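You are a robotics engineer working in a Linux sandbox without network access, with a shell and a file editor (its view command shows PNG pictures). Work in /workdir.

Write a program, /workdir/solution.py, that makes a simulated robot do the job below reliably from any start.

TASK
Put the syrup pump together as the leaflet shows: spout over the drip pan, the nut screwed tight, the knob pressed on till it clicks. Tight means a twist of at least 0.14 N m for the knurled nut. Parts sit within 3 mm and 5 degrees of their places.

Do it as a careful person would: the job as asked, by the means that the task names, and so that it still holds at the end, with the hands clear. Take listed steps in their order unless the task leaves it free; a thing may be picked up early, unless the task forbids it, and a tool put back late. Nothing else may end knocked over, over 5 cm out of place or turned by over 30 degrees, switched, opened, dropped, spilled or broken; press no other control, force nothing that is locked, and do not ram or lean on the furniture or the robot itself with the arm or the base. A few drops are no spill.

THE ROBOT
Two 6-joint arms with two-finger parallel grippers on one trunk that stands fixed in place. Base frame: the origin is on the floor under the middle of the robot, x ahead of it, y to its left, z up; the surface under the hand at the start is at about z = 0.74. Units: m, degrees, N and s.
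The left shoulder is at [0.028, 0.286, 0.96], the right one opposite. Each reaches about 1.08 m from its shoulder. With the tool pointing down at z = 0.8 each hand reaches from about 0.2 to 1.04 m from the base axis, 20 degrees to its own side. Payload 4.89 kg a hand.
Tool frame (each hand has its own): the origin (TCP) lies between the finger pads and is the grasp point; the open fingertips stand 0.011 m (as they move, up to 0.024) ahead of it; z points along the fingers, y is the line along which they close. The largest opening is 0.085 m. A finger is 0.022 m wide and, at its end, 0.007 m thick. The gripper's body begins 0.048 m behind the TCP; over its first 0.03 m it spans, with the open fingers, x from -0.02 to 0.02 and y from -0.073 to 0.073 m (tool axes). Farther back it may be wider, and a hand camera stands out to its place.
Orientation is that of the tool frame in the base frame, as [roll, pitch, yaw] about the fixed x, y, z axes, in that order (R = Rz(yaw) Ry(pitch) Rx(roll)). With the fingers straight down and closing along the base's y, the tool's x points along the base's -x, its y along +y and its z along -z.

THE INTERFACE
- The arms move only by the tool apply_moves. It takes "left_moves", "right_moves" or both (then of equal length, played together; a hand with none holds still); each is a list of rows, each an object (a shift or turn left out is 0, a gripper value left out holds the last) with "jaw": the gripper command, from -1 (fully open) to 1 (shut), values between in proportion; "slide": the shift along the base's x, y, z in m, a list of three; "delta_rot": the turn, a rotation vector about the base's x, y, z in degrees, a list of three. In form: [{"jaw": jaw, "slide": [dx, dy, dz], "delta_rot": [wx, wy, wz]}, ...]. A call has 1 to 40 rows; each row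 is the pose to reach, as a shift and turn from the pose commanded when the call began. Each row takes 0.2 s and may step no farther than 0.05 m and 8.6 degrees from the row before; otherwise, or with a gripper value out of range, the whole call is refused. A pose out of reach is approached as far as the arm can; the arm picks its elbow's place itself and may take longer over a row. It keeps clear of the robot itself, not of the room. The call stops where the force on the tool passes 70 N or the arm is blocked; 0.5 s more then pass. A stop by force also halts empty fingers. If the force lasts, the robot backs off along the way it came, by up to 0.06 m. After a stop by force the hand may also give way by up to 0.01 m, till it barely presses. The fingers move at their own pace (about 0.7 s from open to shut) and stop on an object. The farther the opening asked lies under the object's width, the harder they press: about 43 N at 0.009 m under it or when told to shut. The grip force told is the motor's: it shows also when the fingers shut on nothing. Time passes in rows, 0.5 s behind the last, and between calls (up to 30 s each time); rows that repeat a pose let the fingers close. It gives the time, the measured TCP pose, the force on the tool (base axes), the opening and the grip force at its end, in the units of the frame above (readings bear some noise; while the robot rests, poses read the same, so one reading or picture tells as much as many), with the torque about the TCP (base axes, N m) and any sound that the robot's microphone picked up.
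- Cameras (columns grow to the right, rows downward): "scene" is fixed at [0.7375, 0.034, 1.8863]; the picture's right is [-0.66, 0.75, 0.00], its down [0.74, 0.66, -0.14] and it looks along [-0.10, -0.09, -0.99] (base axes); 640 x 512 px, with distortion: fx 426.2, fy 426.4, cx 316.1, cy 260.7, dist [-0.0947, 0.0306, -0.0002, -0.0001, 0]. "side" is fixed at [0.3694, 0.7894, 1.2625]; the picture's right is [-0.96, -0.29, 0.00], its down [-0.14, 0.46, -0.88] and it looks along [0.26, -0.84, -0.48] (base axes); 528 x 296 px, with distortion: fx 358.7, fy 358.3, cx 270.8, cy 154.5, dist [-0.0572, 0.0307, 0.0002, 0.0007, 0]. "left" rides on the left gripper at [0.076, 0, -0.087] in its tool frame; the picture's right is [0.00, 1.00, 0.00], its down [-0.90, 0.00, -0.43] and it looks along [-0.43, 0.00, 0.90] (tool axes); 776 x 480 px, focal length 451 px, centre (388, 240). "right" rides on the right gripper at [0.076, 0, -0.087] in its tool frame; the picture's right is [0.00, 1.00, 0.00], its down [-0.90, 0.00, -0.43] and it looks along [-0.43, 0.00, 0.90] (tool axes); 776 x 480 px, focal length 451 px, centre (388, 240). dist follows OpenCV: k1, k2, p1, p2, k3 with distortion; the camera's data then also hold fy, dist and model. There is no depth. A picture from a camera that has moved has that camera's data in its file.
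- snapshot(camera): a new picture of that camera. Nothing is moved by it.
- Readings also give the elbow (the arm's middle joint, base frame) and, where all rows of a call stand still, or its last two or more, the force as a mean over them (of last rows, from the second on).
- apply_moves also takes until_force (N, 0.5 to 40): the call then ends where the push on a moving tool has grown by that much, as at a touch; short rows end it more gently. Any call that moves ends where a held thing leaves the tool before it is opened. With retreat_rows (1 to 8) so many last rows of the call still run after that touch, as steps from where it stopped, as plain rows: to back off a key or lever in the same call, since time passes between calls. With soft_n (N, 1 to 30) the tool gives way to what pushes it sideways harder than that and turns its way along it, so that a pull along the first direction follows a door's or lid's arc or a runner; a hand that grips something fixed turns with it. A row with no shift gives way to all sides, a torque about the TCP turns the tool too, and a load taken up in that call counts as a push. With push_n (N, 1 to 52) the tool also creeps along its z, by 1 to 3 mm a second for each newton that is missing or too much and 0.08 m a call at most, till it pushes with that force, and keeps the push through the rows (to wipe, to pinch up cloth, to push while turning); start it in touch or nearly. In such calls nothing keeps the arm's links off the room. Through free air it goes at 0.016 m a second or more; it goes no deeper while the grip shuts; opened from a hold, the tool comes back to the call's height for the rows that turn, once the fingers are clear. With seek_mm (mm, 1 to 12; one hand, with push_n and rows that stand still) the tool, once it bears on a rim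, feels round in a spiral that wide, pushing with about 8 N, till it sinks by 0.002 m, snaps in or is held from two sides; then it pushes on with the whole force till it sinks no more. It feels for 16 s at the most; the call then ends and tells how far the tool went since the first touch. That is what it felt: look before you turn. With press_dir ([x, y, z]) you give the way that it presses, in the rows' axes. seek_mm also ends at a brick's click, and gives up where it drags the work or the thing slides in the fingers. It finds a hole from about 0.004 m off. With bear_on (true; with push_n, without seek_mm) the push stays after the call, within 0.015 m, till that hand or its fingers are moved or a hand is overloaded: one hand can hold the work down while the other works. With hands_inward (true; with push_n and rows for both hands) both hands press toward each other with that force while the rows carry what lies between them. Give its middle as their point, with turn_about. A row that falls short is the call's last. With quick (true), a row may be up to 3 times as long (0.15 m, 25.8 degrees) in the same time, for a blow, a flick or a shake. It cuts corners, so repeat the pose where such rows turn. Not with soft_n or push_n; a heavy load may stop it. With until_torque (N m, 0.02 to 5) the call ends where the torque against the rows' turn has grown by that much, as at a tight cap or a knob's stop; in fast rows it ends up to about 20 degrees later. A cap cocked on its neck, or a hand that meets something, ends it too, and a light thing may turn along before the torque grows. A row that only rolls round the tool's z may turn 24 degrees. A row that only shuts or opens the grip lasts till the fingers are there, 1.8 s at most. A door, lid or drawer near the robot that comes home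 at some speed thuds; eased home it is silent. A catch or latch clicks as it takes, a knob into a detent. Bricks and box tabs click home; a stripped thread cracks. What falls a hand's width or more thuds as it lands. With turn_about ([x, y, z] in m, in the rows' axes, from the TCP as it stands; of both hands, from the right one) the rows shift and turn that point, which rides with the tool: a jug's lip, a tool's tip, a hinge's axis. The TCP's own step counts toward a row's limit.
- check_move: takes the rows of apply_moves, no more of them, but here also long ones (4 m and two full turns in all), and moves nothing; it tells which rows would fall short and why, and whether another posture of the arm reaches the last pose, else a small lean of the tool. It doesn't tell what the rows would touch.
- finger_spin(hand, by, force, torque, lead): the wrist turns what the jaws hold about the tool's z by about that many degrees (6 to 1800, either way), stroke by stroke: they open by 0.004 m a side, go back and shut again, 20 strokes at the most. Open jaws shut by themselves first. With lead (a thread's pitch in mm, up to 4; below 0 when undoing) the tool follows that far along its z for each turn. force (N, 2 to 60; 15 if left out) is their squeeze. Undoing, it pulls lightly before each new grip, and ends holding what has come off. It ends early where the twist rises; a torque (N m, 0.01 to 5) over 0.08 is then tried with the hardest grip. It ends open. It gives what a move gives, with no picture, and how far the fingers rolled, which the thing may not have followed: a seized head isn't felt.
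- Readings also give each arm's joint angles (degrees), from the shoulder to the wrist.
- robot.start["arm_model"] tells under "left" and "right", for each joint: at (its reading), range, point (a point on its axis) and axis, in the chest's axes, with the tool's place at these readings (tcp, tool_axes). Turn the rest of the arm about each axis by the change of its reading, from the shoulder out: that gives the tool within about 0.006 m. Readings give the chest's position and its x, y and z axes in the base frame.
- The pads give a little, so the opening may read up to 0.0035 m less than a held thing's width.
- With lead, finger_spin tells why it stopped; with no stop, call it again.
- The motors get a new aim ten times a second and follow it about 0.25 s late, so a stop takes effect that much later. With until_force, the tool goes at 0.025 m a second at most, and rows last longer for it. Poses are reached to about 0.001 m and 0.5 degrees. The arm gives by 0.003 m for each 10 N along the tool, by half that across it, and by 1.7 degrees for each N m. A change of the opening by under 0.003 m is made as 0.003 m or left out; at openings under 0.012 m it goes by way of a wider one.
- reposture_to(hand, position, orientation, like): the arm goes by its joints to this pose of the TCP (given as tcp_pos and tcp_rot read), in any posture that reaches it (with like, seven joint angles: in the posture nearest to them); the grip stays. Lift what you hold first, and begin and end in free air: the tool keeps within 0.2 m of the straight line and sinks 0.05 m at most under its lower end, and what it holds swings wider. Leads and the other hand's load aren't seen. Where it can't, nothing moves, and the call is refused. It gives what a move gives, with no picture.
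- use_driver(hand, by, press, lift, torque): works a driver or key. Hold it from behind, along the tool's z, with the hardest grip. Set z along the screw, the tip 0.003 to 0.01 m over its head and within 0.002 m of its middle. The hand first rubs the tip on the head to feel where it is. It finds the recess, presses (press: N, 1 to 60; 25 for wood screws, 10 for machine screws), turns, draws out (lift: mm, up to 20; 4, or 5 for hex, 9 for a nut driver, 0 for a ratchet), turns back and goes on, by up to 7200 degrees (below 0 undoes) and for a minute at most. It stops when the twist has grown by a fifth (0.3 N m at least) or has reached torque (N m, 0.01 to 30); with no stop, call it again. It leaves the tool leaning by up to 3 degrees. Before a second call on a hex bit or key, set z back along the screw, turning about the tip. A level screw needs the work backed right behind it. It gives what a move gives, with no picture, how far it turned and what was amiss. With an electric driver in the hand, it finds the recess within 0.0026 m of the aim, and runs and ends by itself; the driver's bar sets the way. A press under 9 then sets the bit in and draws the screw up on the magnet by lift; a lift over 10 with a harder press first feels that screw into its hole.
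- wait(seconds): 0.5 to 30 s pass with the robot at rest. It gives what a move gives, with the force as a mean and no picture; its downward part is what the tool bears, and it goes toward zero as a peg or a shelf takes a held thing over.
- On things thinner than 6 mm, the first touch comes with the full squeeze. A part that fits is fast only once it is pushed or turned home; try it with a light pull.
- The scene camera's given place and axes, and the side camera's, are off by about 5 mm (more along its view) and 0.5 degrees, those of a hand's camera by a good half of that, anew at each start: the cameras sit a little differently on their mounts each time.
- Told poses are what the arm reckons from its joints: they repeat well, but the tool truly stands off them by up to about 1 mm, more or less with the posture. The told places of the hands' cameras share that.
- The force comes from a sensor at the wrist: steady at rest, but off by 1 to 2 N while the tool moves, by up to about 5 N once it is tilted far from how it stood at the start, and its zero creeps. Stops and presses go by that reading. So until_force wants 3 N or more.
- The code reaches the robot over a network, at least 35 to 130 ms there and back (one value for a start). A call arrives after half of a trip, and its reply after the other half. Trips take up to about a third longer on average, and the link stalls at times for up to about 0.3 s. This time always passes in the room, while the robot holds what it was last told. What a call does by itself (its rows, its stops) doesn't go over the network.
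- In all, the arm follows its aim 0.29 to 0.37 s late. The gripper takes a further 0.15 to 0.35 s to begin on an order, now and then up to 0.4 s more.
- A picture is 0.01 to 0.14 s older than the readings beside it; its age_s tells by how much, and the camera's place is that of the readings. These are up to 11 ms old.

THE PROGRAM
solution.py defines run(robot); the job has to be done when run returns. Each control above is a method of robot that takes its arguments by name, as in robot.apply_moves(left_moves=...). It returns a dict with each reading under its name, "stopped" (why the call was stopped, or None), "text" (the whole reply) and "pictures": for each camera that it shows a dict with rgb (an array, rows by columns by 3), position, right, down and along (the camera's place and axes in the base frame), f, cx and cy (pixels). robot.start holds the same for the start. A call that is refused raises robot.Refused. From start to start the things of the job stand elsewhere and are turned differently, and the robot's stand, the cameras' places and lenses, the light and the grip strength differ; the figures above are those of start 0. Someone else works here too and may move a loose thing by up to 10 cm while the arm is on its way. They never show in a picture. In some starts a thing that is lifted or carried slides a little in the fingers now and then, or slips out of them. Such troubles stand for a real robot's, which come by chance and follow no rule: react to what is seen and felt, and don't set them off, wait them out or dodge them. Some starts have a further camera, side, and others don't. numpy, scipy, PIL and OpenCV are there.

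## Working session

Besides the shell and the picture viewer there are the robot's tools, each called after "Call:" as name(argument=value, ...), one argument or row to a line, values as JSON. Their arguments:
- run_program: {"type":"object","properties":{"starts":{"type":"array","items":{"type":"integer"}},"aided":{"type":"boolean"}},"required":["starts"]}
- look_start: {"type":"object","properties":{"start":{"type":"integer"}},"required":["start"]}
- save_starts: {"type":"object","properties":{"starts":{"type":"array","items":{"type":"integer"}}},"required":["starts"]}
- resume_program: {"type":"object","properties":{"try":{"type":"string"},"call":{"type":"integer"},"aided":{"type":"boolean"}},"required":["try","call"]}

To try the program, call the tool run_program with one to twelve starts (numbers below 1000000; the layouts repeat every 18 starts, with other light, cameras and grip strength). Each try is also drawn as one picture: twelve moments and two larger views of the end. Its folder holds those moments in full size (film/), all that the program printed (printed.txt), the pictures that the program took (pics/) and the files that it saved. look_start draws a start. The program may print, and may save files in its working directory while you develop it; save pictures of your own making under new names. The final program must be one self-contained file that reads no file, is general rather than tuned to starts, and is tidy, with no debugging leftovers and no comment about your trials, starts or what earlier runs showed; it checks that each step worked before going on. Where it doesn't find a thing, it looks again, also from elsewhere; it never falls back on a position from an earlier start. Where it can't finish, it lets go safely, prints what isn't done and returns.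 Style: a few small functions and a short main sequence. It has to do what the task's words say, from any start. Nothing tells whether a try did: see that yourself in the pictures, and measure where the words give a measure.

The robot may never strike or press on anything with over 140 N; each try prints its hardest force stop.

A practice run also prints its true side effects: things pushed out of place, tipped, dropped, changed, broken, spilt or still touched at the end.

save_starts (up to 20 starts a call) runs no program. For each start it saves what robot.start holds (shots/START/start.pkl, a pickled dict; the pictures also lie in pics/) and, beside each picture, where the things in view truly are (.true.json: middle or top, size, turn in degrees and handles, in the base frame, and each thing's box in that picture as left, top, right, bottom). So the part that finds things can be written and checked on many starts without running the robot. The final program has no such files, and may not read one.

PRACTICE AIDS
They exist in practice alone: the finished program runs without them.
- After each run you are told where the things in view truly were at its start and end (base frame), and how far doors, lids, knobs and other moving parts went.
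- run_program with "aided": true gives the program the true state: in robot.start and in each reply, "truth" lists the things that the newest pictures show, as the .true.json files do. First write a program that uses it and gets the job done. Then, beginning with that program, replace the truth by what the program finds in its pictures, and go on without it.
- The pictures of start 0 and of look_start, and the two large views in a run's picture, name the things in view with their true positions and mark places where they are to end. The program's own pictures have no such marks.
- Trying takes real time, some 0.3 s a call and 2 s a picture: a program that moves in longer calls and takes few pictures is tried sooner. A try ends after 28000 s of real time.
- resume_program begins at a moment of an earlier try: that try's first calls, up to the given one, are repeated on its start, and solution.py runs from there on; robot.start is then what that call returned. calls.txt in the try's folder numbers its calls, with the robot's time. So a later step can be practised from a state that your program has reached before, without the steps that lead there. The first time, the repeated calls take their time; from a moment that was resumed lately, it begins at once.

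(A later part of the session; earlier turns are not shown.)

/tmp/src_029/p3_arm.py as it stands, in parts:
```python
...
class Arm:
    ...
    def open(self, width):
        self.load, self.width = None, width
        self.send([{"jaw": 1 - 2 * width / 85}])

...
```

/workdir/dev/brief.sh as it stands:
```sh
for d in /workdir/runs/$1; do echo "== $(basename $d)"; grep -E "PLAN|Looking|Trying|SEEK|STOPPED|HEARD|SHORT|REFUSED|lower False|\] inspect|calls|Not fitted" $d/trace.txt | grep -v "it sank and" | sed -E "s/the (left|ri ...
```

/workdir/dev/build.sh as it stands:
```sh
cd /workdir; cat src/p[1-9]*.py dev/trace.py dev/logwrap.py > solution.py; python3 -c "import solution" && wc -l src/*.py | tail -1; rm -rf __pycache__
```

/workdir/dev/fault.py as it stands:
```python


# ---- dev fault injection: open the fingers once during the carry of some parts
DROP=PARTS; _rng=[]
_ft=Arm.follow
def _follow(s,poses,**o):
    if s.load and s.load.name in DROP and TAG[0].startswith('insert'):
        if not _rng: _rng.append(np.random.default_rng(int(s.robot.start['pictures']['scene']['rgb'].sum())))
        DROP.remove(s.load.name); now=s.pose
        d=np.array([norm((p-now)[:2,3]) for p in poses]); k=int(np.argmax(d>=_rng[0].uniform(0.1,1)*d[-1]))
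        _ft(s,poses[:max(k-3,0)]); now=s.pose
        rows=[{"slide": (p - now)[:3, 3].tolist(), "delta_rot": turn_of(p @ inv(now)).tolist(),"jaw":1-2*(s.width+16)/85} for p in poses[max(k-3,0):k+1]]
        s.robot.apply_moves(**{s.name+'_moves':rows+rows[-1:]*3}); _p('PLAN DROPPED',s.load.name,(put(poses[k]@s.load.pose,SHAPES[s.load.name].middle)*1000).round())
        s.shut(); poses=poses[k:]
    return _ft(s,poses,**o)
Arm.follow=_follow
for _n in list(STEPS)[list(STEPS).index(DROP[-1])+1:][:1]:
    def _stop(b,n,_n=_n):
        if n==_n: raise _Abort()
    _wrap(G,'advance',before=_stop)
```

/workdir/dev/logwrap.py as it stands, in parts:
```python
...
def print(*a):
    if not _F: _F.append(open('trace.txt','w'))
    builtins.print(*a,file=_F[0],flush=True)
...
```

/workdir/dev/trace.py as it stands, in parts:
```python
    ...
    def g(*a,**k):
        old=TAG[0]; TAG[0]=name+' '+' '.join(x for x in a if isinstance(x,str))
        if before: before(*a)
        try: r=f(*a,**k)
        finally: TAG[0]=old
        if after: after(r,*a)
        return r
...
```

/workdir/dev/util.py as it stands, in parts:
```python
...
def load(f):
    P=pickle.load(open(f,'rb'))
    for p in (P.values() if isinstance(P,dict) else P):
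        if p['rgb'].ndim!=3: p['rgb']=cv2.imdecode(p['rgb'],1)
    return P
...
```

Call:
run_program(
  starts=[114,115,116,117,118,119,120,121,122,123,124,125],
  aided=true,
)

```text
start 114: the program ran to its end; ended at 747 s after 367 calls; force stops 0; side effects: none; picture: runs/031_start114/film.png
truly, at the start (base frame, m): syrup jar middle [0.884, 0.245, 0.79], turned -111.0 degrees; pump body middle [0.793, 0.159, 0.766], turned 78.0 degrees; plunger middle [0.778, -0.314, 0.805], turned -62.0 degrees; knurled nut middle [0.638, 0.165, 0.749], turned 173.0 degrees; pump knob middle [0.685, -0.529, 0.754], turned 59.0 degrees; pump stand middle [0.755, -0.272, 0.79], turned -62.0 degrees
truly, at the end (base frame, m): syrup jar middle [0.82, -0.07, 0.81], turned -91.0 degrees; pump body middle [0.789, -0.069, 0.841], turned -91.0 degrees; plunger middle [0.84, -0.071, 0.897], turned -4.0 degrees; knurled nut middle [0.84, -0.071, 0.902], turned 168.0 degrees; pump knob middle [0.84, -0.071, 0.957], turned 59.0 degrees
The pump is put together.

start 115: the program ran to its end; ended at 913 s after 436 calls; force stops 0; side effects: none; picture: runs/031_start115/film.png
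truly, at the start (base frame, m): syrup jar middle [0.663, 0.127, 0.79], turned -27.0 degrees; pump body middle [0.534, -0.262, 0.766], turned -157.0 degrees; plunger middle [0.782, -0.293, 0.805], turned -94.0 degrees; knurled nut middle [0.659, 0.353, 0.749], turned 72.0 degrees; pump knob middle [0.697, -0.424, 0.754], turned 18.0 degrees; pump stand middle [0.785, -0.245, 0.79], turned -94.0 degrees
truly, at the end (base frame, m): syrup jar middle [0.72, -0.07, 0.81], turned -91.0 degrees; pump body middle [0.688, -0.069, 0.841], turned -92.0 degrees; plunger middle [0.739, -0.071, 0.897], turned 35.0 degrees; knurled nut middle [0.739, -0.071, 0.902], turned 14.0 degrees; pump knob middle [0.739, -0.071, 0.957], turned 138.0 degrees
The pump is put together.

start 116: the program ran to its end; ended at 759 s after 360 calls; force stops 0; side effects: none; picture: runs/031_start116/film.png
truly, at the start (base frame, m): syrup jar middle [0.768, 0.194, 0.79], turned -173.0 degrees; pump body middle [0.631, -0.267, 0.766], turned -58.0 degrees; plunger middle [0.783, -0.297, 0.805], turned -93.0 degrees; knurled nut middle [0.656, 0.186, 0.749], turned 168.0 degrees; pump knob middle [0.614, -0.357, 0.754], turned 143.0 degrees
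truly, at the end (base frame, m): syrup jar middle [0.72, -0.07, 0.81], turned 90.0 degrees; pump body middle [0.688, -0.069, 0.841], turned -91.0 degrees; plunger middle [0.74, -0.07, 0.897], turned -36.0 degrees; knurled nut middle [0.739, -0.07, 0.902], turned 14.0 degrees; pump knob middle [0.74, -0.07, 0.957], turned -127.0 degrees
The pump is put together.

start 117: the program ran to its end; ended at 961 s after 470 calls; force stops 0; side effects: none; picture: runs/031_start117/film.png
truly, at the start (base frame, m): syrup jar middle [0.714, 0.235, 0.79], turned -136.0 degrees; pump body middle [0.89, -0.05, 0.766], turned 142.0 degrees; plunger middle [0.755, -0.188, 0.805], turned -90.0 degrees; knurled nut middle [0.622, 0.14, 0.749], turned 88.0 degrees; pump knob middle [0.675, -0.261, 0.754], turned -166.0 degrees; pump stand middle [0.755, -0.14, 0.79], turned -90.0 degrees
truly, at the end (base frame, m): syrup jar middle [0.72, 0.03, 0.81], turned -91.0 degrees; pump body middle [0.688, 0.031, 0.841], turned -92.0 degrees; plunger middle [0.74, 0.03, 0.897], turned -92.0 degrees; knurled nut middle [0.739, 0.029, 0.902], turned 92.0 degrees; pump knob middle [0.74, 0.03, 0.957], turned -46.0 degrees
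The pump is put together.

start 118: the program ran to its end; ended at 721 s after 359 calls; force stops 0; side effects: none; picture: runs/031_start118/film.png
truly, at the start (base frame, m): syrup jar middle [0.397, -0.048, 0.79], turned 80.0 degrees; pump body middle [0.437, -0.165, 0.765], turned -99.0 degrees; plunger middle [0.694, -0.344, 0.805], turned -92.0 degrees; knurled nut middle [0.543, 0.058, 0.749], turned 146.0 degrees; pump knob middle [0.594, -0.424, 0.754], turned 40.0 degrees; pump stand middle [0.696, -0.296, 0.79], turned -92.0 degrees; leaflet middle [0.902, -0.013, 0.873], turned -89.0 degrees
truly, at the end (base frame, m): syrup jar middle [0.62, -0.12, 0.81], turned 89.0 degrees; pump body middle [0.588, -0.119, 0.841], turned -92.0 degrees; plunger middle [0.639, -0.121, 0.897], turned -125.0 degrees; knurled nut middle [0.639, -0.121, 0.902], turned 115.0 degrees; pump knob middle [0.639, -0.121, 0.957], turned 159.0 degrees
The pump is put together.

start 119: the program ran to its end; ended at 727 s after 365 calls; force stops 0; side effects: none; picture: runs/031_start119/film.png
truly, at the start (base frame, m): syrup jar middle [0.632, 0.367, 0.79], turned 45.0 degrees; pump body middle [0.425, -0.296, 0.766], turned 7.0 degrees; plunger middle [0.584, -0.348, 0.805], turned -88.0 degrees; knurled nut middle [0.723, 0.067, 0.749], turned 0.0 degrees; pump knob middle [0.712, -0.443, 0.754], turned -151.0 degrees; pump stand middle [0.583, -0.3, 0.79], turned -88.0 degrees
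truly, at the end (base frame, m): syrup jar middle [0.67, -0.12, 0.81], turned -91.0 degrees; pump body middle [0.638, -0.119, 0.841], turned -92.0 degrees; plunger middle [0.689, -0.121, 0.897], turned 171.0 degrees; knurled nut middle [0.689, -0.121, 0.902], turned 178.0 degrees; pump knob middle [0.689, -0.121, 0.957], turned 0.0 degrees
The pump is put together.

start 120: the program ran to its end; ended at 839 s after 412 calls; force stops 0; side effects: none; picture: runs/031_start120/film.png
truly, at the start (base frame, m): syrup jar middle [0.738, 0.258, 0.79], turned 55.0 degrees; pump body middle [0.998, 0.052, 0.766], turned 3.0 degrees; plunger middle [0.905, -0.271, 0.805], turned -70.0 degrees; knurled nut middle [0.851, 0.243, 0.749], turned -27.0 degrees; pump knob middle [0.75, -0.316, 0.754], turned 147.0 degrees; pump stand middle [0.889, -0.226, 0.79], turned -70.0 degrees
truly, at the end (base frame, m): syrup jar middle [0.82, -0.02, 0.81], turned 89.0 degrees; pump body middle [0.79, -0.019, 0.841], turned -92.0 degrees; plunger middle [0.841, -0.021, 0.897], turned 21.0 degrees; knurled nut middle [0.841, -0.021, 0.902], turned -84.0 degrees; pump knob middle [0.841, -0.021, 0.957], turned -93.0 degrees
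The pump is put together.

start 121: the program ran to its end; ended at 752 s after 357 calls; force stops 0; side effects: none; picture: runs/031_start121/film.png
truly, at the start (base frame, m): syrup jar middle [0.479, 0.334, 0.79], turned 127.0 degrees; pump body middle [0.597, -0.146, 0.766], turned -156.0 degrees; plunger middle [0.773, -0.167, 0.805], turned -89.0 degrees; knurled nut middle [0.76, 0.326, 0.749], turned 168.0 degrees; pump knob middle [0.47, -0.256, 0.754], turned 128.0 degrees; pump stand middle [0.772, -0.119, 0.79], turned -89.0 degrees
truly, at the end (base frame, m): syrup jar middle [0.669, 0.03, 0.81], turned 90.0 degrees; pump body middle [0.638, 0.031, 0.841], turned -91.0 degrees; plunger middle [0.689, 0.03, 0.898], turned -89.0 degrees; knurled nut middle [0.689, 0.03, 0.902], turned -135.0 degrees; pump knob middle [0.688, 0.03, 0.957], turned 99.0 degrees
The pump is put together.

start 122: the program ran to its end; ended at 745 s after 366 calls; force stops 0; side effects: none; picture: runs/031_start122/film.png
truly, at the start (base frame, m): syrup jar middle [0.803, 0.537, 0.79], turned 53.0 degrees; pump body middle [0.642, 0.119, 0.765], turned -76.0 degrees; plunger middle [0.946, -0.059, 0.805], turned -121.0 degrees; knurled nut middle [0.761, 0.37, 0.749], turned -165.0 degrees; pump knob middle [0.868, -0.245, 0.754], turned -161.0 degrees
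truly, at the end (base frame, m): syrup jar middle [0.82, 0.08, 0.81], turned 89.0 degrees; pump body middle [0.788, 0.081, 0.841], turned -92.0 degrees; plunger middle [0.839, 0.08, 0.897], turned -110.0 degrees; knurled nut middle [0.839, 0.079, 0.902], turned 72.0 degrees; pump knob middle [0.839, 0.08, 0.957], turned -131.0 degrees
The pump is put together.

start 123: the program ran to its end; ended at 1034 s after 495 calls; force stops 0; side effects: none; picture: runs/031_start123/film.png
truly, at the start (base frame, m): syrup jar middle [0.761, 0.296, 0.79], turned -73.0 degrees; pump body middle [0.737, -0.129, 0.821], turned 165.0 degrees; plunger middle [0.805, -0.288, 0.805], turned -90.0 degrees; knurled nut middle [0.557, 0.204, 0.749], turned 64.0 degrees; pump knob middle [0.838, -0.434, 0.754], turned 113.0 degrees; pump stand middle [0.805, -0.24, 0.79], turned -90.0 degrees
truly, at the end (base frame, m): syrup jar middle [0.77, -0.07, 0.81], turned -91.0 degrees; pump body middle [0.739, -0.069, 0.841], turned -92.0 degrees; plunger middle [0.79, -0.071, 0.897], turned 58.0 degrees; knurled nut middle [0.79, -0.071, 0.902], turned -172.0 degrees; pump knob middle [0.79, -0.071, 0.957], turned -120.0 degrees
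The pump is put together.

start 124: the program ran to its end; ended at 749 s after 363 calls; force stops 0; side effects: none; picture: runs/031_start124/film.png
truly, at the start (base frame, m): syrup jar middle [0.748, 0.195, 0.79], turned 84.0 degrees; pump body middle [0.751, -0.307, 0.766], turned -112.0 degrees; plunger middle [0.884, -0.167, 0.805], turned -64.0 degrees; knurled nut middle [0.714, 0.352, 0.749], turned -52.0 degrees; pump knob middle [0.555, -0.112, 0.754], turned -177.0 degrees; pump stand middle [0.863, -0.124, 0.79], turned -64.0 degrees
truly, at the end (base frame, m): syrup jar middle [0.72, -0.02, 0.81], turned 89.0 degrees; pump body middle [0.688, -0.019, 0.841], turned -92.0 degrees; plunger middle [0.739, -0.021, 0.897], turned -55.0 degrees; knurled nut middle [0.739, -0.021, 0.902], turned -140.0 degrees; pump knob middle [0.74, -0.02, 0.957], turned 62.0 degrees
The pump is put together.

start 125: the program ran to its end; ended at 769 s after 366 calls; force stops 0; side effects: none; picture: runs/031_start125/film.png
truly, at the start (base frame, m): syrup jar middle [0.684, 0.315, 0.79], turned 89.0 degrees; pump body middle [0.834, -0.136, 0.807], turned -163.0 degrees; plunger middle [0.755, -0.288, 0.805], turned -90.0 degrees; knurled nut middle [0.71, 0.133, 0.749], turned 30.0 degrees; pump knob middle [0.65, -0.384, 0.754], turned -106.0 degrees; pump stand middle [0.755, -0.24, 0.79], turned -90.0 degrees
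truly, at the end (base frame, m): syrup jar middle [0.72, -0.07, 0.81], turned 89.0 degrees; pump body middle [0.688, -0.069, 0.841], turned -92.0 degrees; plunger middle [0.74, -0.071, 0.897], turned 29.0 degrees; knurled nut middle [0.739, -0.071, 0.902], turned 30.0 degrees; pump knob middle [0.74, -0.071, 0.957], turned -136.0 degrees
The pump is put together.
```

```bash
cd /workdir; cat > dev/b2.sh <<'E'
sh /workdir/dev/brief.sh "$1" | grep -v -E "PLAN .* seat [0-9]\.|HEARD: (snap|thud)|inspect .* -> -?[012]\.[0-9]$|inspect \('nut',\) -> ([789]|1[01])\.|the held thing left|^calls|-> inf"
E
sh dev/b2.sh '031_*'; cat runs/031_start123/printed.txt | tail -5; cat > dev/forces.py <<'E'
"""largest forces and final nut twist per run"""
import sys,glob,pickle,numpy as np
for d in sorted(glob.glob('/workdir/runs/'+sys.argv[1])):
    L=pickle.load(open(d+'/log.pkl','rb'))
    F=[(np.linalg.norm(l[2][h+'_ft_force']),i,l[3]) for i,l in enumerate(L) for h in('left','right') if h+'_ft_force' in l[2]]
    M=[max(abs(l[2][h+'_moment'][2]) for h in('left','right')) for l in L if l[3].startswith('stroke')]
    f=max(F); g=max(x for x in F if not x[2].startswith('press'))
    print(d[-8:],f'max {f[0]:.0f}N {f[1:]}  other {g[0]:.0f}N {g[1:]} twist',np.round(M[-4:],2))
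E
python3 dev/forces.py '03[01]_*'
```

```text
== 031_start114
== 031_start115
Looking whether it fell into its seat: the body left the fingers
Looking whether it fell into its seat: the nut left the fingers
== 031_start116
== 031_start117
Looking whether it fell into its seat: the nut left the fingers
[254 529s] PLAN nut ASIDE 7.3 left 37 [1. 2. 0.] lean 30 60
Looking whether it fell into its seat: the nut left the fingers
== 031_start118
[263 508s] inspect ('nut',) -> 6.4
== 031_start119
== 031_start120
Trying again: the jar has been moved
[108 236s] PLAN body ASIDE 3.9 left 27 [  0. -20. -30.] lean 26 26
== 031_start121
== 031_start122
== 031_start123
[35 105s] PLAN body ASIDE 0.2 right 27 [  0. -20.  25.] lean 37 49
Looking whether it fell into its seat: the nut left the fingers
Trying again: the nut has been moved
Looking whether it fell into its seat: the nut left the fingers
== 031_start124
== 031_start125
The pump is put together.
start102 max 26N (385, 'press ')  other 11N (220, 'lower ') twist [0.2  0.23 0.22 0.72]
start103 max 25N (197, 'press ')  other 9N (191, 'lower ') twist [0.21 0.25 0.25 0.35]
start104 max 28N (361, 'press ')  other 11N (195, 'lower ') twist [0.21 0.24 0.25 0.28]
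start105 max 26N (512, 'press ')  other 11N (307, 'lower ') twist [0.2  0.21 0.22 0.28]
start106 max 27N (259, 'press ')  other 12N (249, 'lower ') twist [0.25 0.21 0.2  0.39]
start107 max 25N (213, 'press ')  other 13N (206, 'lower ') twist [0.22 0.24 0.25 0.28]
start108 max 30N (358, 'press ')  other 7N (193, 'lower ') twist [0.22 0.24 0.23 0.99]
start109 max 21N (474, 'press ')  other 8N (314, 'lower ') twist [0.24 0.25 0.24 0.64]
start110 max 25N (261, 'press ')  other 10N (253, 'lower ') twist [0.11 0.26 0.25 0.65]
start111 max 33N (363, 'press ')  other 8N (192, 'lower ') twist [0.26 0.24 0.25 0.63]
start112 max 25N (221, 'press ')  other 14N (213, 'lower ') twist [0.23 0.24 0.25 0.34]
start113 max 34N (504, 'press ')  other 11N (222, 'lower ') twist [0.2  0.2  0.22 0.59]
start114 max 33N (356, 'press ')  other 9N (186, 'lower ') twist [0.23 0.19 0.04 0.4 ]
start115 max 30N (426, 'press ')  other 13N (225, 'lower ') twist [0.21 0.21 0.23 0.91]
start116 max 24N (195, 'press ')  other 12N (188, 'lower ') twist [0.21 0.25 0.25 0.36]
start117 max 26N (457, 'press ')  other 10N (192, 'lower ') twist [0.25 0.25 0.25 0.49]
start118 max 22N (349, 'press ')  other 12N (189, 'lower ') twist [0.25 0.24 0.26 1.07]
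start119 max 28N (355, 'press ')  other 6N (188, 'lower ') twist [0.25 0.24 0.27 0.31]
start120 max 31N (401, 'press ')  other 7N (233, 'lower ') twist [0.19 0.26 0.25 0.67]
start121 max 25N (196, 'press ')  other 11N (189, 'lower ') twist [0.14 0.22 0.24 0.35]
start122 max 26N (200, 'press ')  other 16N (193, 'lower ') twist [0.24 0.26 0.27 0.53]
start123 max 24N (235, 'press ')  other 10N (227, 'lower ') twist [0.26 0.25 0.26 0.59]
start124 max 25N (193, 'press ')  other 6N (184, 'lower ') twist [0.26 0.27 0.27 0.57]
start125 max 29N (356, 'press ')  other 8N (188, 'lower ') twist [0.19 0.24 0.26 0.44]
```

Call:
run_program(
  starts=[126,127,128,129,130,131,132,133,134,135,136,137],
  aided=true,
)

```text
start 126: the program ran to its end; ended at 753 s after 364 calls; force stops 0; side effects: none; picture: runs/032_start126/film.png
truly, at the start (base frame, m): syrup jar middle [0.633, 0.136, 0.79], turned -14.0 degrees; pump body middle [0.712, -0.427, 0.766], turned -15.0 degrees; plunger middle [0.647, -0.256, 0.805], turned -69.0 degrees; knurled nut middle [0.515, 0.292, 0.749], turned 163.0 degrees; pump knob middle [0.411, -0.365, 0.754], turned -57.0 degrees; pump stand middle [0.63, -0.211, 0.79], turned -69.0 degrees
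truly, at the end (base frame, m): syrup jar middle [0.62, -0.02, 0.81], turned -91.0 degrees; pump body middle [0.59, -0.019, 0.841], turned -92.0 degrees; plunger middle [0.641, -0.021, 0.897], turned 52.0 degrees; knurled nut middle [0.641, -0.021, 0.902], turned 163.0 degrees; pump knob middle [0.641, -0.021, 0.957], turned -116.0 degrees
The pump is put together.

start 127: the program ran to its end; ended at 979 s after 400 calls; force stops 0; side effects: none; picture: runs/032_start127/film.png
truly, at the start (base frame, m): syrup jar middle [0.837, 0.078, 0.79], turned 20.0 degrees; pump body middle [0.703, -0.175, 0.772], turned 167.0 degrees; plunger middle [0.79, -0.173, 0.806], turned -103.0 degrees; knurled nut middle [0.805, 0.188, 0.749], turned -164.0 degrees; pump knob middle [0.801, -0.308, 0.754], turned 17.0 degrees; pump stand middle [0.793, -0.123, 0.79], turned -103.0 degrees
truly, at the end (base frame, m): syrup jar middle [0.72, 0.08, 0.81], turned -91.0 degrees; pump body middle [0.688, 0.081, 0.841], turned -92.0 degrees; plunger middle [0.739, 0.08, 0.898], turned -113.0 degrees; knurled nut middle [0.739, 0.08, 0.902], turned 15.0 degrees; pump knob middle [0.738, 0.08, 0.957], turned 166.0 degrees
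The pump is put together.

start 128: the program ran to its end; ended at 823 s after 393 calls; force stops 0; side effects: none; picture: runs/032_start128/film.png
truly, at the start (base frame, m): syrup jar middle [0.691, 0.046, 0.79], turned 74.0 degrees; pump body middle [0.881, 0.023, 0.766], turned -177.0 degrees; plunger middle [0.713, -0.334, 0.805], turned -76.0 degrees; knurled nut middle [0.57, 0.175, 0.749], turned 37.0 degrees; pump knob middle [0.642, -0.586, 0.754], turned -123.0 degrees; pump stand middle [0.702, -0.288, 0.79], turned -76.0 degrees
truly, at the end (base frame, m): syrup jar middle [0.77, -0.12, 0.81], turned -91.0 degrees; pump body middle [0.739, -0.12, 0.841], turned -91.0 degrees; plunger middle [0.791, -0.12, 0.897], turned -98.0 degrees; knurled nut middle [0.79, -0.121, 0.902], turned -115.0 degrees; pump knob middle [0.791, -0.12, 0.957], turned -95.0 degrees
The pump is put together.

start 129: the program ran to its end; ended at 743 s after 365 calls; force stops 0; side effects: none; picture: runs/032_start129/film.png
truly, at the start (base frame, m): syrup jar middle [0.82, 0.186, 0.79], turned 71.0 degrees; pump body middle [0.821, 0.077, 0.766], turned 93.0 degrees; plunger middle [0.761, -0.277, 0.805], turned -71.0 degrees; knurled nut middle [0.826, 0.274, 0.749], turned 115.0 degrees; pump knob middle [0.957, -0.293, 0.754], turned -10.0 degrees; pump stand middle [0.745, -0.232, 0.79], turned -71.0 degrees
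truly, at the end (base frame, m): syrup jar middle [0.82, -0.07, 0.81], turned 89.0 degrees; pump body middle [0.789, -0.069, 0.841], turned -92.0 degrees; plunger middle [0.84, -0.07, 0.897], turned 6.0 degrees; knurled nut middle [0.84, -0.071, 0.902], turned 53.0 degrees; pump knob middle [0.84, -0.07, 0.957], turned 49.0 degrees
The pump is put together.

start 130: the program ran to its end; ended at 954 s after 445 calls; force stops 0; side effects: none; picture: runs/032_start130/film.png
truly, at the start (base frame, m): syrup jar middle [0.743, 0.335, 0.79], turned 133.0 degrees; pump body middle [0.816, 0.225, 0.766], turned 142.0 degrees; plunger middle [0.806, -0.199, 0.805], turned -105.0 degrees; knurled nut middle [0.928, 0.489, 0.749], turned 55.0 degrees; pump knob middle [0.811, -0.318, 0.754], turned -4.0 degrees; pump stand middle [0.818, -0.153, 0.79], turned -105.0 degrees
truly, at the end (base frame, m): syrup jar middle [0.82, 0.03, 0.81], turned -91.0 degrees; pump body middle [0.79, 0.03, 0.841], turned -91.0 degrees; plunger middle [0.841, 0.029, 0.897], turned 2.0 degrees; knurled nut middle [0.841, 0.029, 0.902], turned 26.0 degrees; pump knob middle [0.841, 0.028, 0.957], turned 19.0 degrees
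The pump is put together.

start 131: the program ran to its end; ended at 777 s after 368 calls; force stops 0; side effects: none; picture: runs/032_start131/film.png
truly, at the start (base frame, m): syrup jar middle [0.908, 0.342, 0.79], turned 154.0 degrees; pump body middle [0.817, -0.273, 0.772], turned 63.0 degrees; plunger middle [0.882, -0.204, 0.806], turned -56.0 degrees; knurled nut middle [0.759, 0.211, 0.749], turned -10.0 degrees; pump knob middle [0.826, -0.541, 0.754], turned 18.0 degrees; pump stand middle [0.857, -0.171, 0.79], turned -57.0 degrees
truly, at the end (base frame, m): syrup jar middle [0.77, -0.02, 0.81], turned -91.0 degrees; pump body middle [0.739, -0.019, 0.841], turned -92.0 degrees; plunger middle [0.79, -0.021, 0.897], turned -26.0 degrees; knurled nut middle [0.79, -0.021, 0.902], turned -39.0 degrees; pump knob middle [0.79, -0.021, 0.957], turned -102.0 degrees
The pump is put together.

start 132: the program ran to its end; ended at 882 s after 435 calls; force stops 0; side effects: none; picture: runs/032_start132/film.png
truly, at the start (base frame, m): syrup jar middle [0.884, 0.245, 0.79], turned -111.0 degrees; pump body middle [0.793, 0.158, 0.766], turned 78.0 degrees; plunger middle [0.778, -0.314, 0.805], turned -62.0 degrees; knurled nut middle [0.638, 0.164, 0.749], turned 173.0 degrees; pump knob middle [0.685, -0.529, 0.754], turned 59.0 degrees; pump stand middle [0.755, -0.272, 0.79], turned -62.0 degrees
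truly, at the end (base frame, m): syrup jar middle [0.82, -0.07, 0.81], turned -91.0 degrees; pump body middle [0.79, -0.069, 0.841], turned -92.0 degrees; plunger middle [0.841, -0.071, 0.897], turned 33.0 degrees; knurled nut middle [0.841, -0.071, 0.902], turned -17.0 degrees; pump knob middle [0.841, -0.07, 0.957], turned 59.0 degrees
The pump is put together.

start 133: the program ran to its end; ended at 844 s after 419 calls; force stops 0; side effects: none; picture: runs/032_start133/film.png
truly, at the start (base frame, m): syrup jar middle [0.663, 0.127, 0.79], turned -27.0 degrees; pump body middle [0.534, -0.262, 0.766], turned -157.0 degrees; plunger middle [0.782, -0.293, 0.805], turned -94.0 degrees; knurled nut middle [0.659, 0.353, 0.749], turned 72.0 degrees; pump knob middle [0.697, -0.424, 0.754], turned 18.0 degrees; pump stand middle [0.785, -0.245, 0.79], turned -94.0 degrees
truly, at the end (base frame, m): syrup jar middle [0.72, -0.07, 0.81], turned -91.0 degrees; pump body middle [0.688, -0.07, 0.841], turned -91.0 degrees; plunger middle [0.739, -0.071, 0.897], turned 173.0 degrees; knurled nut middle [0.739, -0.071, 0.902], turned 2.0 degrees; pump knob middle [0.739, -0.071, 0.957], turned -41.0 degrees
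The pump is put together.

start 134: the program ran to its end; ended at 768 s after 367 calls; force stops 0; side effects: none; picture: runs/032_start134/film.png
truly, at the start (base frame, m): syrup jar middle [0.768, 0.194, 0.79], turned -173.0 degrees; pump body middle [0.631, -0.267, 0.766], turned -58.0 degrees; plunger middle [0.783, -0.297, 0.805], turned -93.0 degrees; knurled nut middle [0.656, 0.186, 0.749], turned 168.0 degrees; pump knob middle [0.614, -0.357, 0.754], turned 143.0 degrees; pump stand middle [0.786, -0.249, 0.79], turned -93.0 degrees
truly, at the end (base frame, m): syrup jar middle [0.72, -0.07, 0.81], turned 89.0 degrees; pump body middle [0.69, -0.069, 0.841], turned -91.0 degrees; plunger middle [0.741, -0.07, 0.897], turned -84.0 degrees; knurled nut middle [0.741, -0.07, 0.902], turned -74.0 degrees; pump knob middle [0.741, -0.07, 0.957], turned -66.0 degrees
The pump is put together.

start 135: the program ran to its end; ended at 816 s after 386 calls; force stops 0; side effects: none; picture: runs/032_start135/film.png
truly, at the start (base frame, m): syrup jar middle [0.714, 0.235, 0.79], turned -136.0 degrees; pump body middle [0.89, -0.05, 0.766], turned 142.0 degrees; plunger middle [0.755, -0.188, 0.805], turned -90.0 degrees; knurled nut middle [0.622, 0.14, 0.749], turned 88.0 degrees; pump knob middle [0.675, -0.261, 0.754], turned -166.0 degrees; pump stand middle [0.755, -0.14, 0.79], turned -90.0 degrees
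truly, at the end (base frame, m): syrup jar middle [0.72, 0.03, 0.81], turned 89.0 degrees; pump body middle [0.688, 0.031, 0.841], turned -92.0 degrees; plunger middle [0.739, 0.029, 0.897], turned 158.0 degrees; knurled nut middle [0.739, 0.029, 0.902], turned -50.0 degrees; pump knob middle [0.739, 0.03, 0.957], turned 74.0 degrees
The pump is put together.

start 136: the program ran to its end; ended at 917 s after 425 calls; force stops 0; side effects: none; picture: runs/032_start136/film.png
truly, at the start (base frame, m): syrup jar middle [0.397, -0.048, 0.79], turned 80.0 degrees; pump body middle [0.437, -0.165, 0.765], turned -99.0 degrees; plunger middle [0.694, -0.344, 0.805], turned -92.0 degrees; knurled nut middle [0.543, 0.058, 0.749], turned 146.0 degrees; pump knob middle [0.593, -0.424, 0.754], turned 40.0 degrees; pump stand middle [0.696, -0.296, 0.79], turned -92.0 degrees; leaflet middle [0.902, -0.013, 0.873], turned -89.0 degrees
truly, at the end (base frame, m): syrup jar middle [0.62, -0.12, 0.81], turned 90.0 degrees; pump body middle [0.589, -0.12, 0.841], turned -91.0 degrees; plunger middle [0.64, -0.121, 0.897], turned 36.0 degrees; knurled nut middle [0.64, -0.121, 0.902], turned 114.0 degrees; pump knob middle [0.639, -0.121, 0.957], turned 10.0 degrees
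The pump is put together.

start 137: the program ran to its end; ended at 767 s after 364 calls; force stops 0; side effects: none; picture: runs/032_start137/film.png
truly, at the start (base frame, m): syrup jar middle [0.632, 0.367, 0.79], turned 45.0 degrees; pump body middle [0.425, -0.297, 0.766], turned 7.0 degrees; plunger middle [0.584, -0.348, 0.805], turned -88.0 degrees; knurled nut middle [0.723, 0.067, 0.749], turned 0.0 degrees; pump knob middle [0.712, -0.443, 0.754], turned -151.0 degrees; pump stand middle [0.583, -0.3, 0.79], turned -88.0 degrees
truly, at the end (base frame, m): syrup jar middle [0.67, -0.12, 0.81], turned -91.0 degrees; pump body middle [0.639, -0.119, 0.841], turned -92.0 degrees; plunger middle [0.69, -0.121, 0.897], turned -49.0 degrees; knurled nut middle [0.69, -0.121, 0.902], turned -8.0 degrees; pump knob middle [0.69, -0.121, 0.957], turned 59.0 degrees
The pump is put together.
```

```bash
cd /workdir; sh dev/b2.sh '032_*'
```

```text
== 032_start126
== 032_start127
== 032_start128
Trying again: the fingers missed the jar
[376 lower ] SEEK [': [-0.002, -0.0017, -0.0109]']
== 032_start129
== 032_start130
Looking whether it fell into its seat: the nut left the fingers
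[250 544s] PLAN nut ASIDE 6.9 left 37 [ 2. -1.  0.] lean 30 60
Trying again: the nut left the fingers
[272 595s] PLAN nut ASIDE 3.7 left 37 [0. 0. 5.] lean 0 0
[427 lower ] SEEK [': [-0.0005, -0.0031, -0.0108]']
== 032_start131
== 032_start132
Looking whether it fell into its seat: the plunger left the fingers
Looking whether it fell into its seat: the nut left the fingers
== 032_start133
[122 lower ] SEEK [': [0.0015, -0.0015, -0.0071]']
Trying again: the nut left the fingers
Looking whether it fell into its seat: the nut left the fingers
== 032_start134
== 032_start135
Trying again: the knob has been moved
== 032_start136
Looking whether it fell into its seat: the body left the fingers
Trying again: the body left the fingers
[189 lower ] SEEK [': [-0.0004, -0.0003, -0.0058]']
== 032_start137
```

```bash
cd /workdir; cat dev/calls.py; python3 dev/calls.py 032_start128 jar 34 48; echo; grep -n -B3 "has been moved" runs/032_start135/trace.txt | cut -c1-160; grep -A2 "has been moved" runs/032_start135/trace.txt | cut -c1-160;  grep -B3 -A2 "missed" runs/030_start105/trace.txt | cut -c1-160; grep -B7 -A3 "SEEK" runs/032_start130/trace.txt | cut -c1-170
```

```text
import sys,pickle,glob,numpy as np
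from scipy.spatial.transform import Rotation as R
np.set_printoptions(suppress=True,linewidth=200)
L=pickle.load(open(glob.glob(f'/workdir/runs/{sys.argv[1]}')[0]+'/log.pkl','rb'))
N={'jar':'syrup jar','body':'pump body','plunger':'plunger','nut':'knurled nut','knob':'pump knob','stand':'pump stand'}[sys.argv[2]]
h='left'
for i in range(int(sys.argv[3]),min(len(L),int(sys.argv[4])+1)):
    n,k,o,tag=L[i]
    if n!='apply_moves': 
        if n=='snapshot': print(i,'snap')
        continue
    h='left' if 'left_moves' in k else 'right'; t={x['name']:x for x in o.get('truth') or []}.get(N)
    r=R.from_euler('xyz',o[h+'_tcp_rot'],degrees=True); p=np.array(o[h+'_tcp_pos'])
    print(i,o['clock'],h[0],len(k[h+'_moves']),'tcp',(p*1000).round(1),o[h+'_tcp_rot'],'F',o[h+'_ft_force'],'w',round(o[h+'_gripper_width']*1000,1),round(o[h+'_finger_force']),*((np.array(t['centre'])*1000,t['yaw'],t['tilt'],'in',(r.inv().apply(t['centre']-p)*1000).round()) if t else ()),'STOP' if o['stopped'] else '',o.get('heard',''))
34 111.3 r 1 tcp [771.4 -41.6 975.9] [-179.6, 0.2, 179.8] F [0.4, -0.1, -0.4] w 68.4 0 [691.  46. 790.] 74.0 0 in [ 81.  89. 185.]  
35 116.0 r 20 tcp [700.5  39.6 906.6] [179.7, -0.1, -30.5] F [0.2, -0.1, 0.2] w 68.1 0 [691.  46. 790.] 74.0 0 in [-12.  -1. 117.]  
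36 117.3 r 3 tcp [691.9  45.6 901.1] [179.7, -0.1, -15.8] F [0.5, 0.1, 0.0] w 68.4 0 [691.  46. 790.] 74.0 0 in [ -1.  -1. 111.]  
38 snap
39 120.0 r 1 tcp [691.3  45.8 890.8] [179.8, -0.1, -15.8] F [0.6, 0.4, 0.2] w 68.4 0 [720.  87. 790.] 75.0 0 in [ 16. -48. 101.]  
40 123.2 r 13 tcp [692.3  45.5 839.5] [-179.8, -0.1, -15.4] F [0.0, 0.5, 0.4] w 68.4 0 [720.  87. 790.] 75.0 0 in [ 16. -47.  50.]  
41 125.1 r 1 tcp [691.6  45.7 840.5] [-179.8, -0.3, -15.4] F [0.5, 0.3, 1.4] w 2.9 37 [715.  67. 790.] 75.0 0 in [ 17. -27.  51.]  
42 126.8 r 1 tcp [692.3  45.4 839.9] [-179.9, -0.3, -15.4] F [0.1, 0.5, 0.2] w 67.6 0 [715.  67. 790.] 75.0 0 in [ 16. -27.  50.]  
43 128.8 r 6 tcp [691.9  45.4 899.8] [-179.9, -0.3, -15.4] F [0.0, 0.7, -0.5] w 67.6 0 [715.  67. 790.] 75.0 0 in [ 16. -27. 110.]  
44 133.5 r 20 tcp [ 544.5 -569.7 1122.2] [-179.8, 0.3, -137.7] F [0.5, 1.0, 0.0] w 67.6 0 [715.  67. 790.] 75.0 0 in [-553.  357.  334.]  
45 136.3 r 11 tcp [ 300.2 -649.5 1120.7] [-180.0, -0.2, 150.2] F [0.4, 0.3, -0.2] w 67.6 0 [715.  67. 790.] 75.0 0 in [ -5. 828. 331.]  
46 snap
47 144.6 l 19 tcp [ 635.3  169.6 1048.4] [-180.0, -0.5, 89.9] F [-0.1, 0.3, -0.2] w 85.3 0 [715.  67. 790.] 75.0 0 in [-105.   80.  257.]  

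74-[315 699s]   locate 7.2 sh 0.61 moved 1.4mm 0.0d stand [ 756.6 -141.4  787.9] yaw -90.3 tilt 0.1 ERR [ 1.6 -1.4 -2.1] yaw -90.0 tilt 0
75-[315 699s] PLAN knob seat 0.3 right 39 [ 0.  0. 18.] lean 0 0
76-[321 712s]   sight 3.2 sh 0.58 moved 1.3mm 0.0d plunger [740.5  29.1 897.7] yaw 89.9 tilt 0.6 ERR [ 1.5  0.1 -0.3] yaw 158.0 tilt 0
77:Trying again: the knob has been moved
Trying again: the knob has been moved
[333 736s]   locate -2.8 sh 0.00 moved 0.0mm 0.0d knob [ 675.1 -262.7  752.7] yaw 0.0 tilt 0.0 ERR [ 49.1 -70.7  -1.3] yaw -166.0 tilt 0
[333 736s]   locate 6.4 sh 0.65 moved 0.5mm 0.0d knob [ 626.3 -193.5  752.4] yaw -0.0 tilt 0.0 ERR [ 0.3 -1.5 -1.6] yaw -166.0 tilt 0
[61 184s]   locate 12.6 sh 0.79 moved 0.3mm 0.2d jar [761.1 298.5 789.4] yaw -72.7 tilt 0.2 ERR [ 0.1  2.5 -0.6] yaw -73.0 tilt 0
[61 184s] PLAN jar seat 0.5 left 56 [ 0.  0. 91.] lean 0 0
[67 198s]   sight 12.7 sh 0.61 moved 2.7mm 0.3d housing [734.9 -69.2 783.1] yaw 90.5 tilt 0.0
Trying again: the fingers missed the jar
[84 232s]   locate 9.9 sh 0.77 moved 2.8mm 0.4d jar [759.6 296.5 789.5] yaw -72.6 tilt 0.4 ERR [-82.4 -41.5  -0.5] yaw -74.0 tilt 0
[84 232s]   locate 13.0 sh 0.75 moved 0.8mm 0.8d jar [841.5 340.7 789.4] yaw 106.8 tilt 0.9 ERR [-0.5  2.7 -0.6] yaw -74.0 tilt 0
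[397 880s]   sight 4.8 sh 0.71 moved 2.0mm 0.0d plunger [839.2  29.3 897.6] yaw 90.1 tilt 0.1 ERR [ 0.2  0.3 -0.4] yaw 1.0 tilt 0
[405 897s]   pre 5.1 sh 0.64 moved 0.4mm 0.0d knob [ 810.9 -318.7  753.8] yaw 0.0 tilt 0.0 ERR [ -1.1   0.3 -50.2] yaw -4.0 tilt 0
[407 898s]   load 4.1 sh 0.60 moved 1.2mm 0.8d knob [ 809.5 -318.9  804.6] yaw 0.2 tilt 0.5 ERR [-2.5  0.1  1.6] yaw -4.0 tilt 0
[411 906s]   load 4.2 sh 0.61 moved 1.4mm 2.1d knob [838.5  28.  988.3] yaw 30.0 tilt 2.1 ERR [-1.5 -1.   1.3] yaw 19.0 tilt 2
[418 913s]   load 4.4 sh 0.64 moved 0.5mm 0.0d knob [839.   29.6 973.5] yaw 30.0 tilt 0.3 ERR [-2.  -1.4  1.5] yaw 19.0 tilt 1
[426 921s]   press 6N steps 8 over floor 11.8 -> 9.0 side [ 0.5 -0.6] peak [-0.9, -0.4, 6.8] end [ 0.5   0.1   3.7  -0.    0.04  0.01]
[427 lower ] STOPPED: stopped in row 2 (right hand): it sank and bears again, or is held from two sides; the commanded pose is now t
[427 lower ] SEEK ['the right tool went since the first touch: [-0.0005, -0.0031, -0.0108]']
[428 928s]   lower True [ 0.2 -2.4  3.2]
[434 press ] HEARD: snap
[435 934s]   press 40N steps 7 over floor 6.2 -> 4.8 side [0.  0.2] peak [-1.8, -0.8, 17.4] end [-0.1   0.1   6.9   0.05  0.19  0.05]
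```

```bash
cd /workdir; cat dev/buildf.sh; sh dev/buildf.sh jar,body,plunger,nut,knob
```

```text
cd /workdir; sh dev/build.sh; sed "s/PARTS/'$1'.split(',')/" dev/fault.py >> solution.py
 1326 total
```

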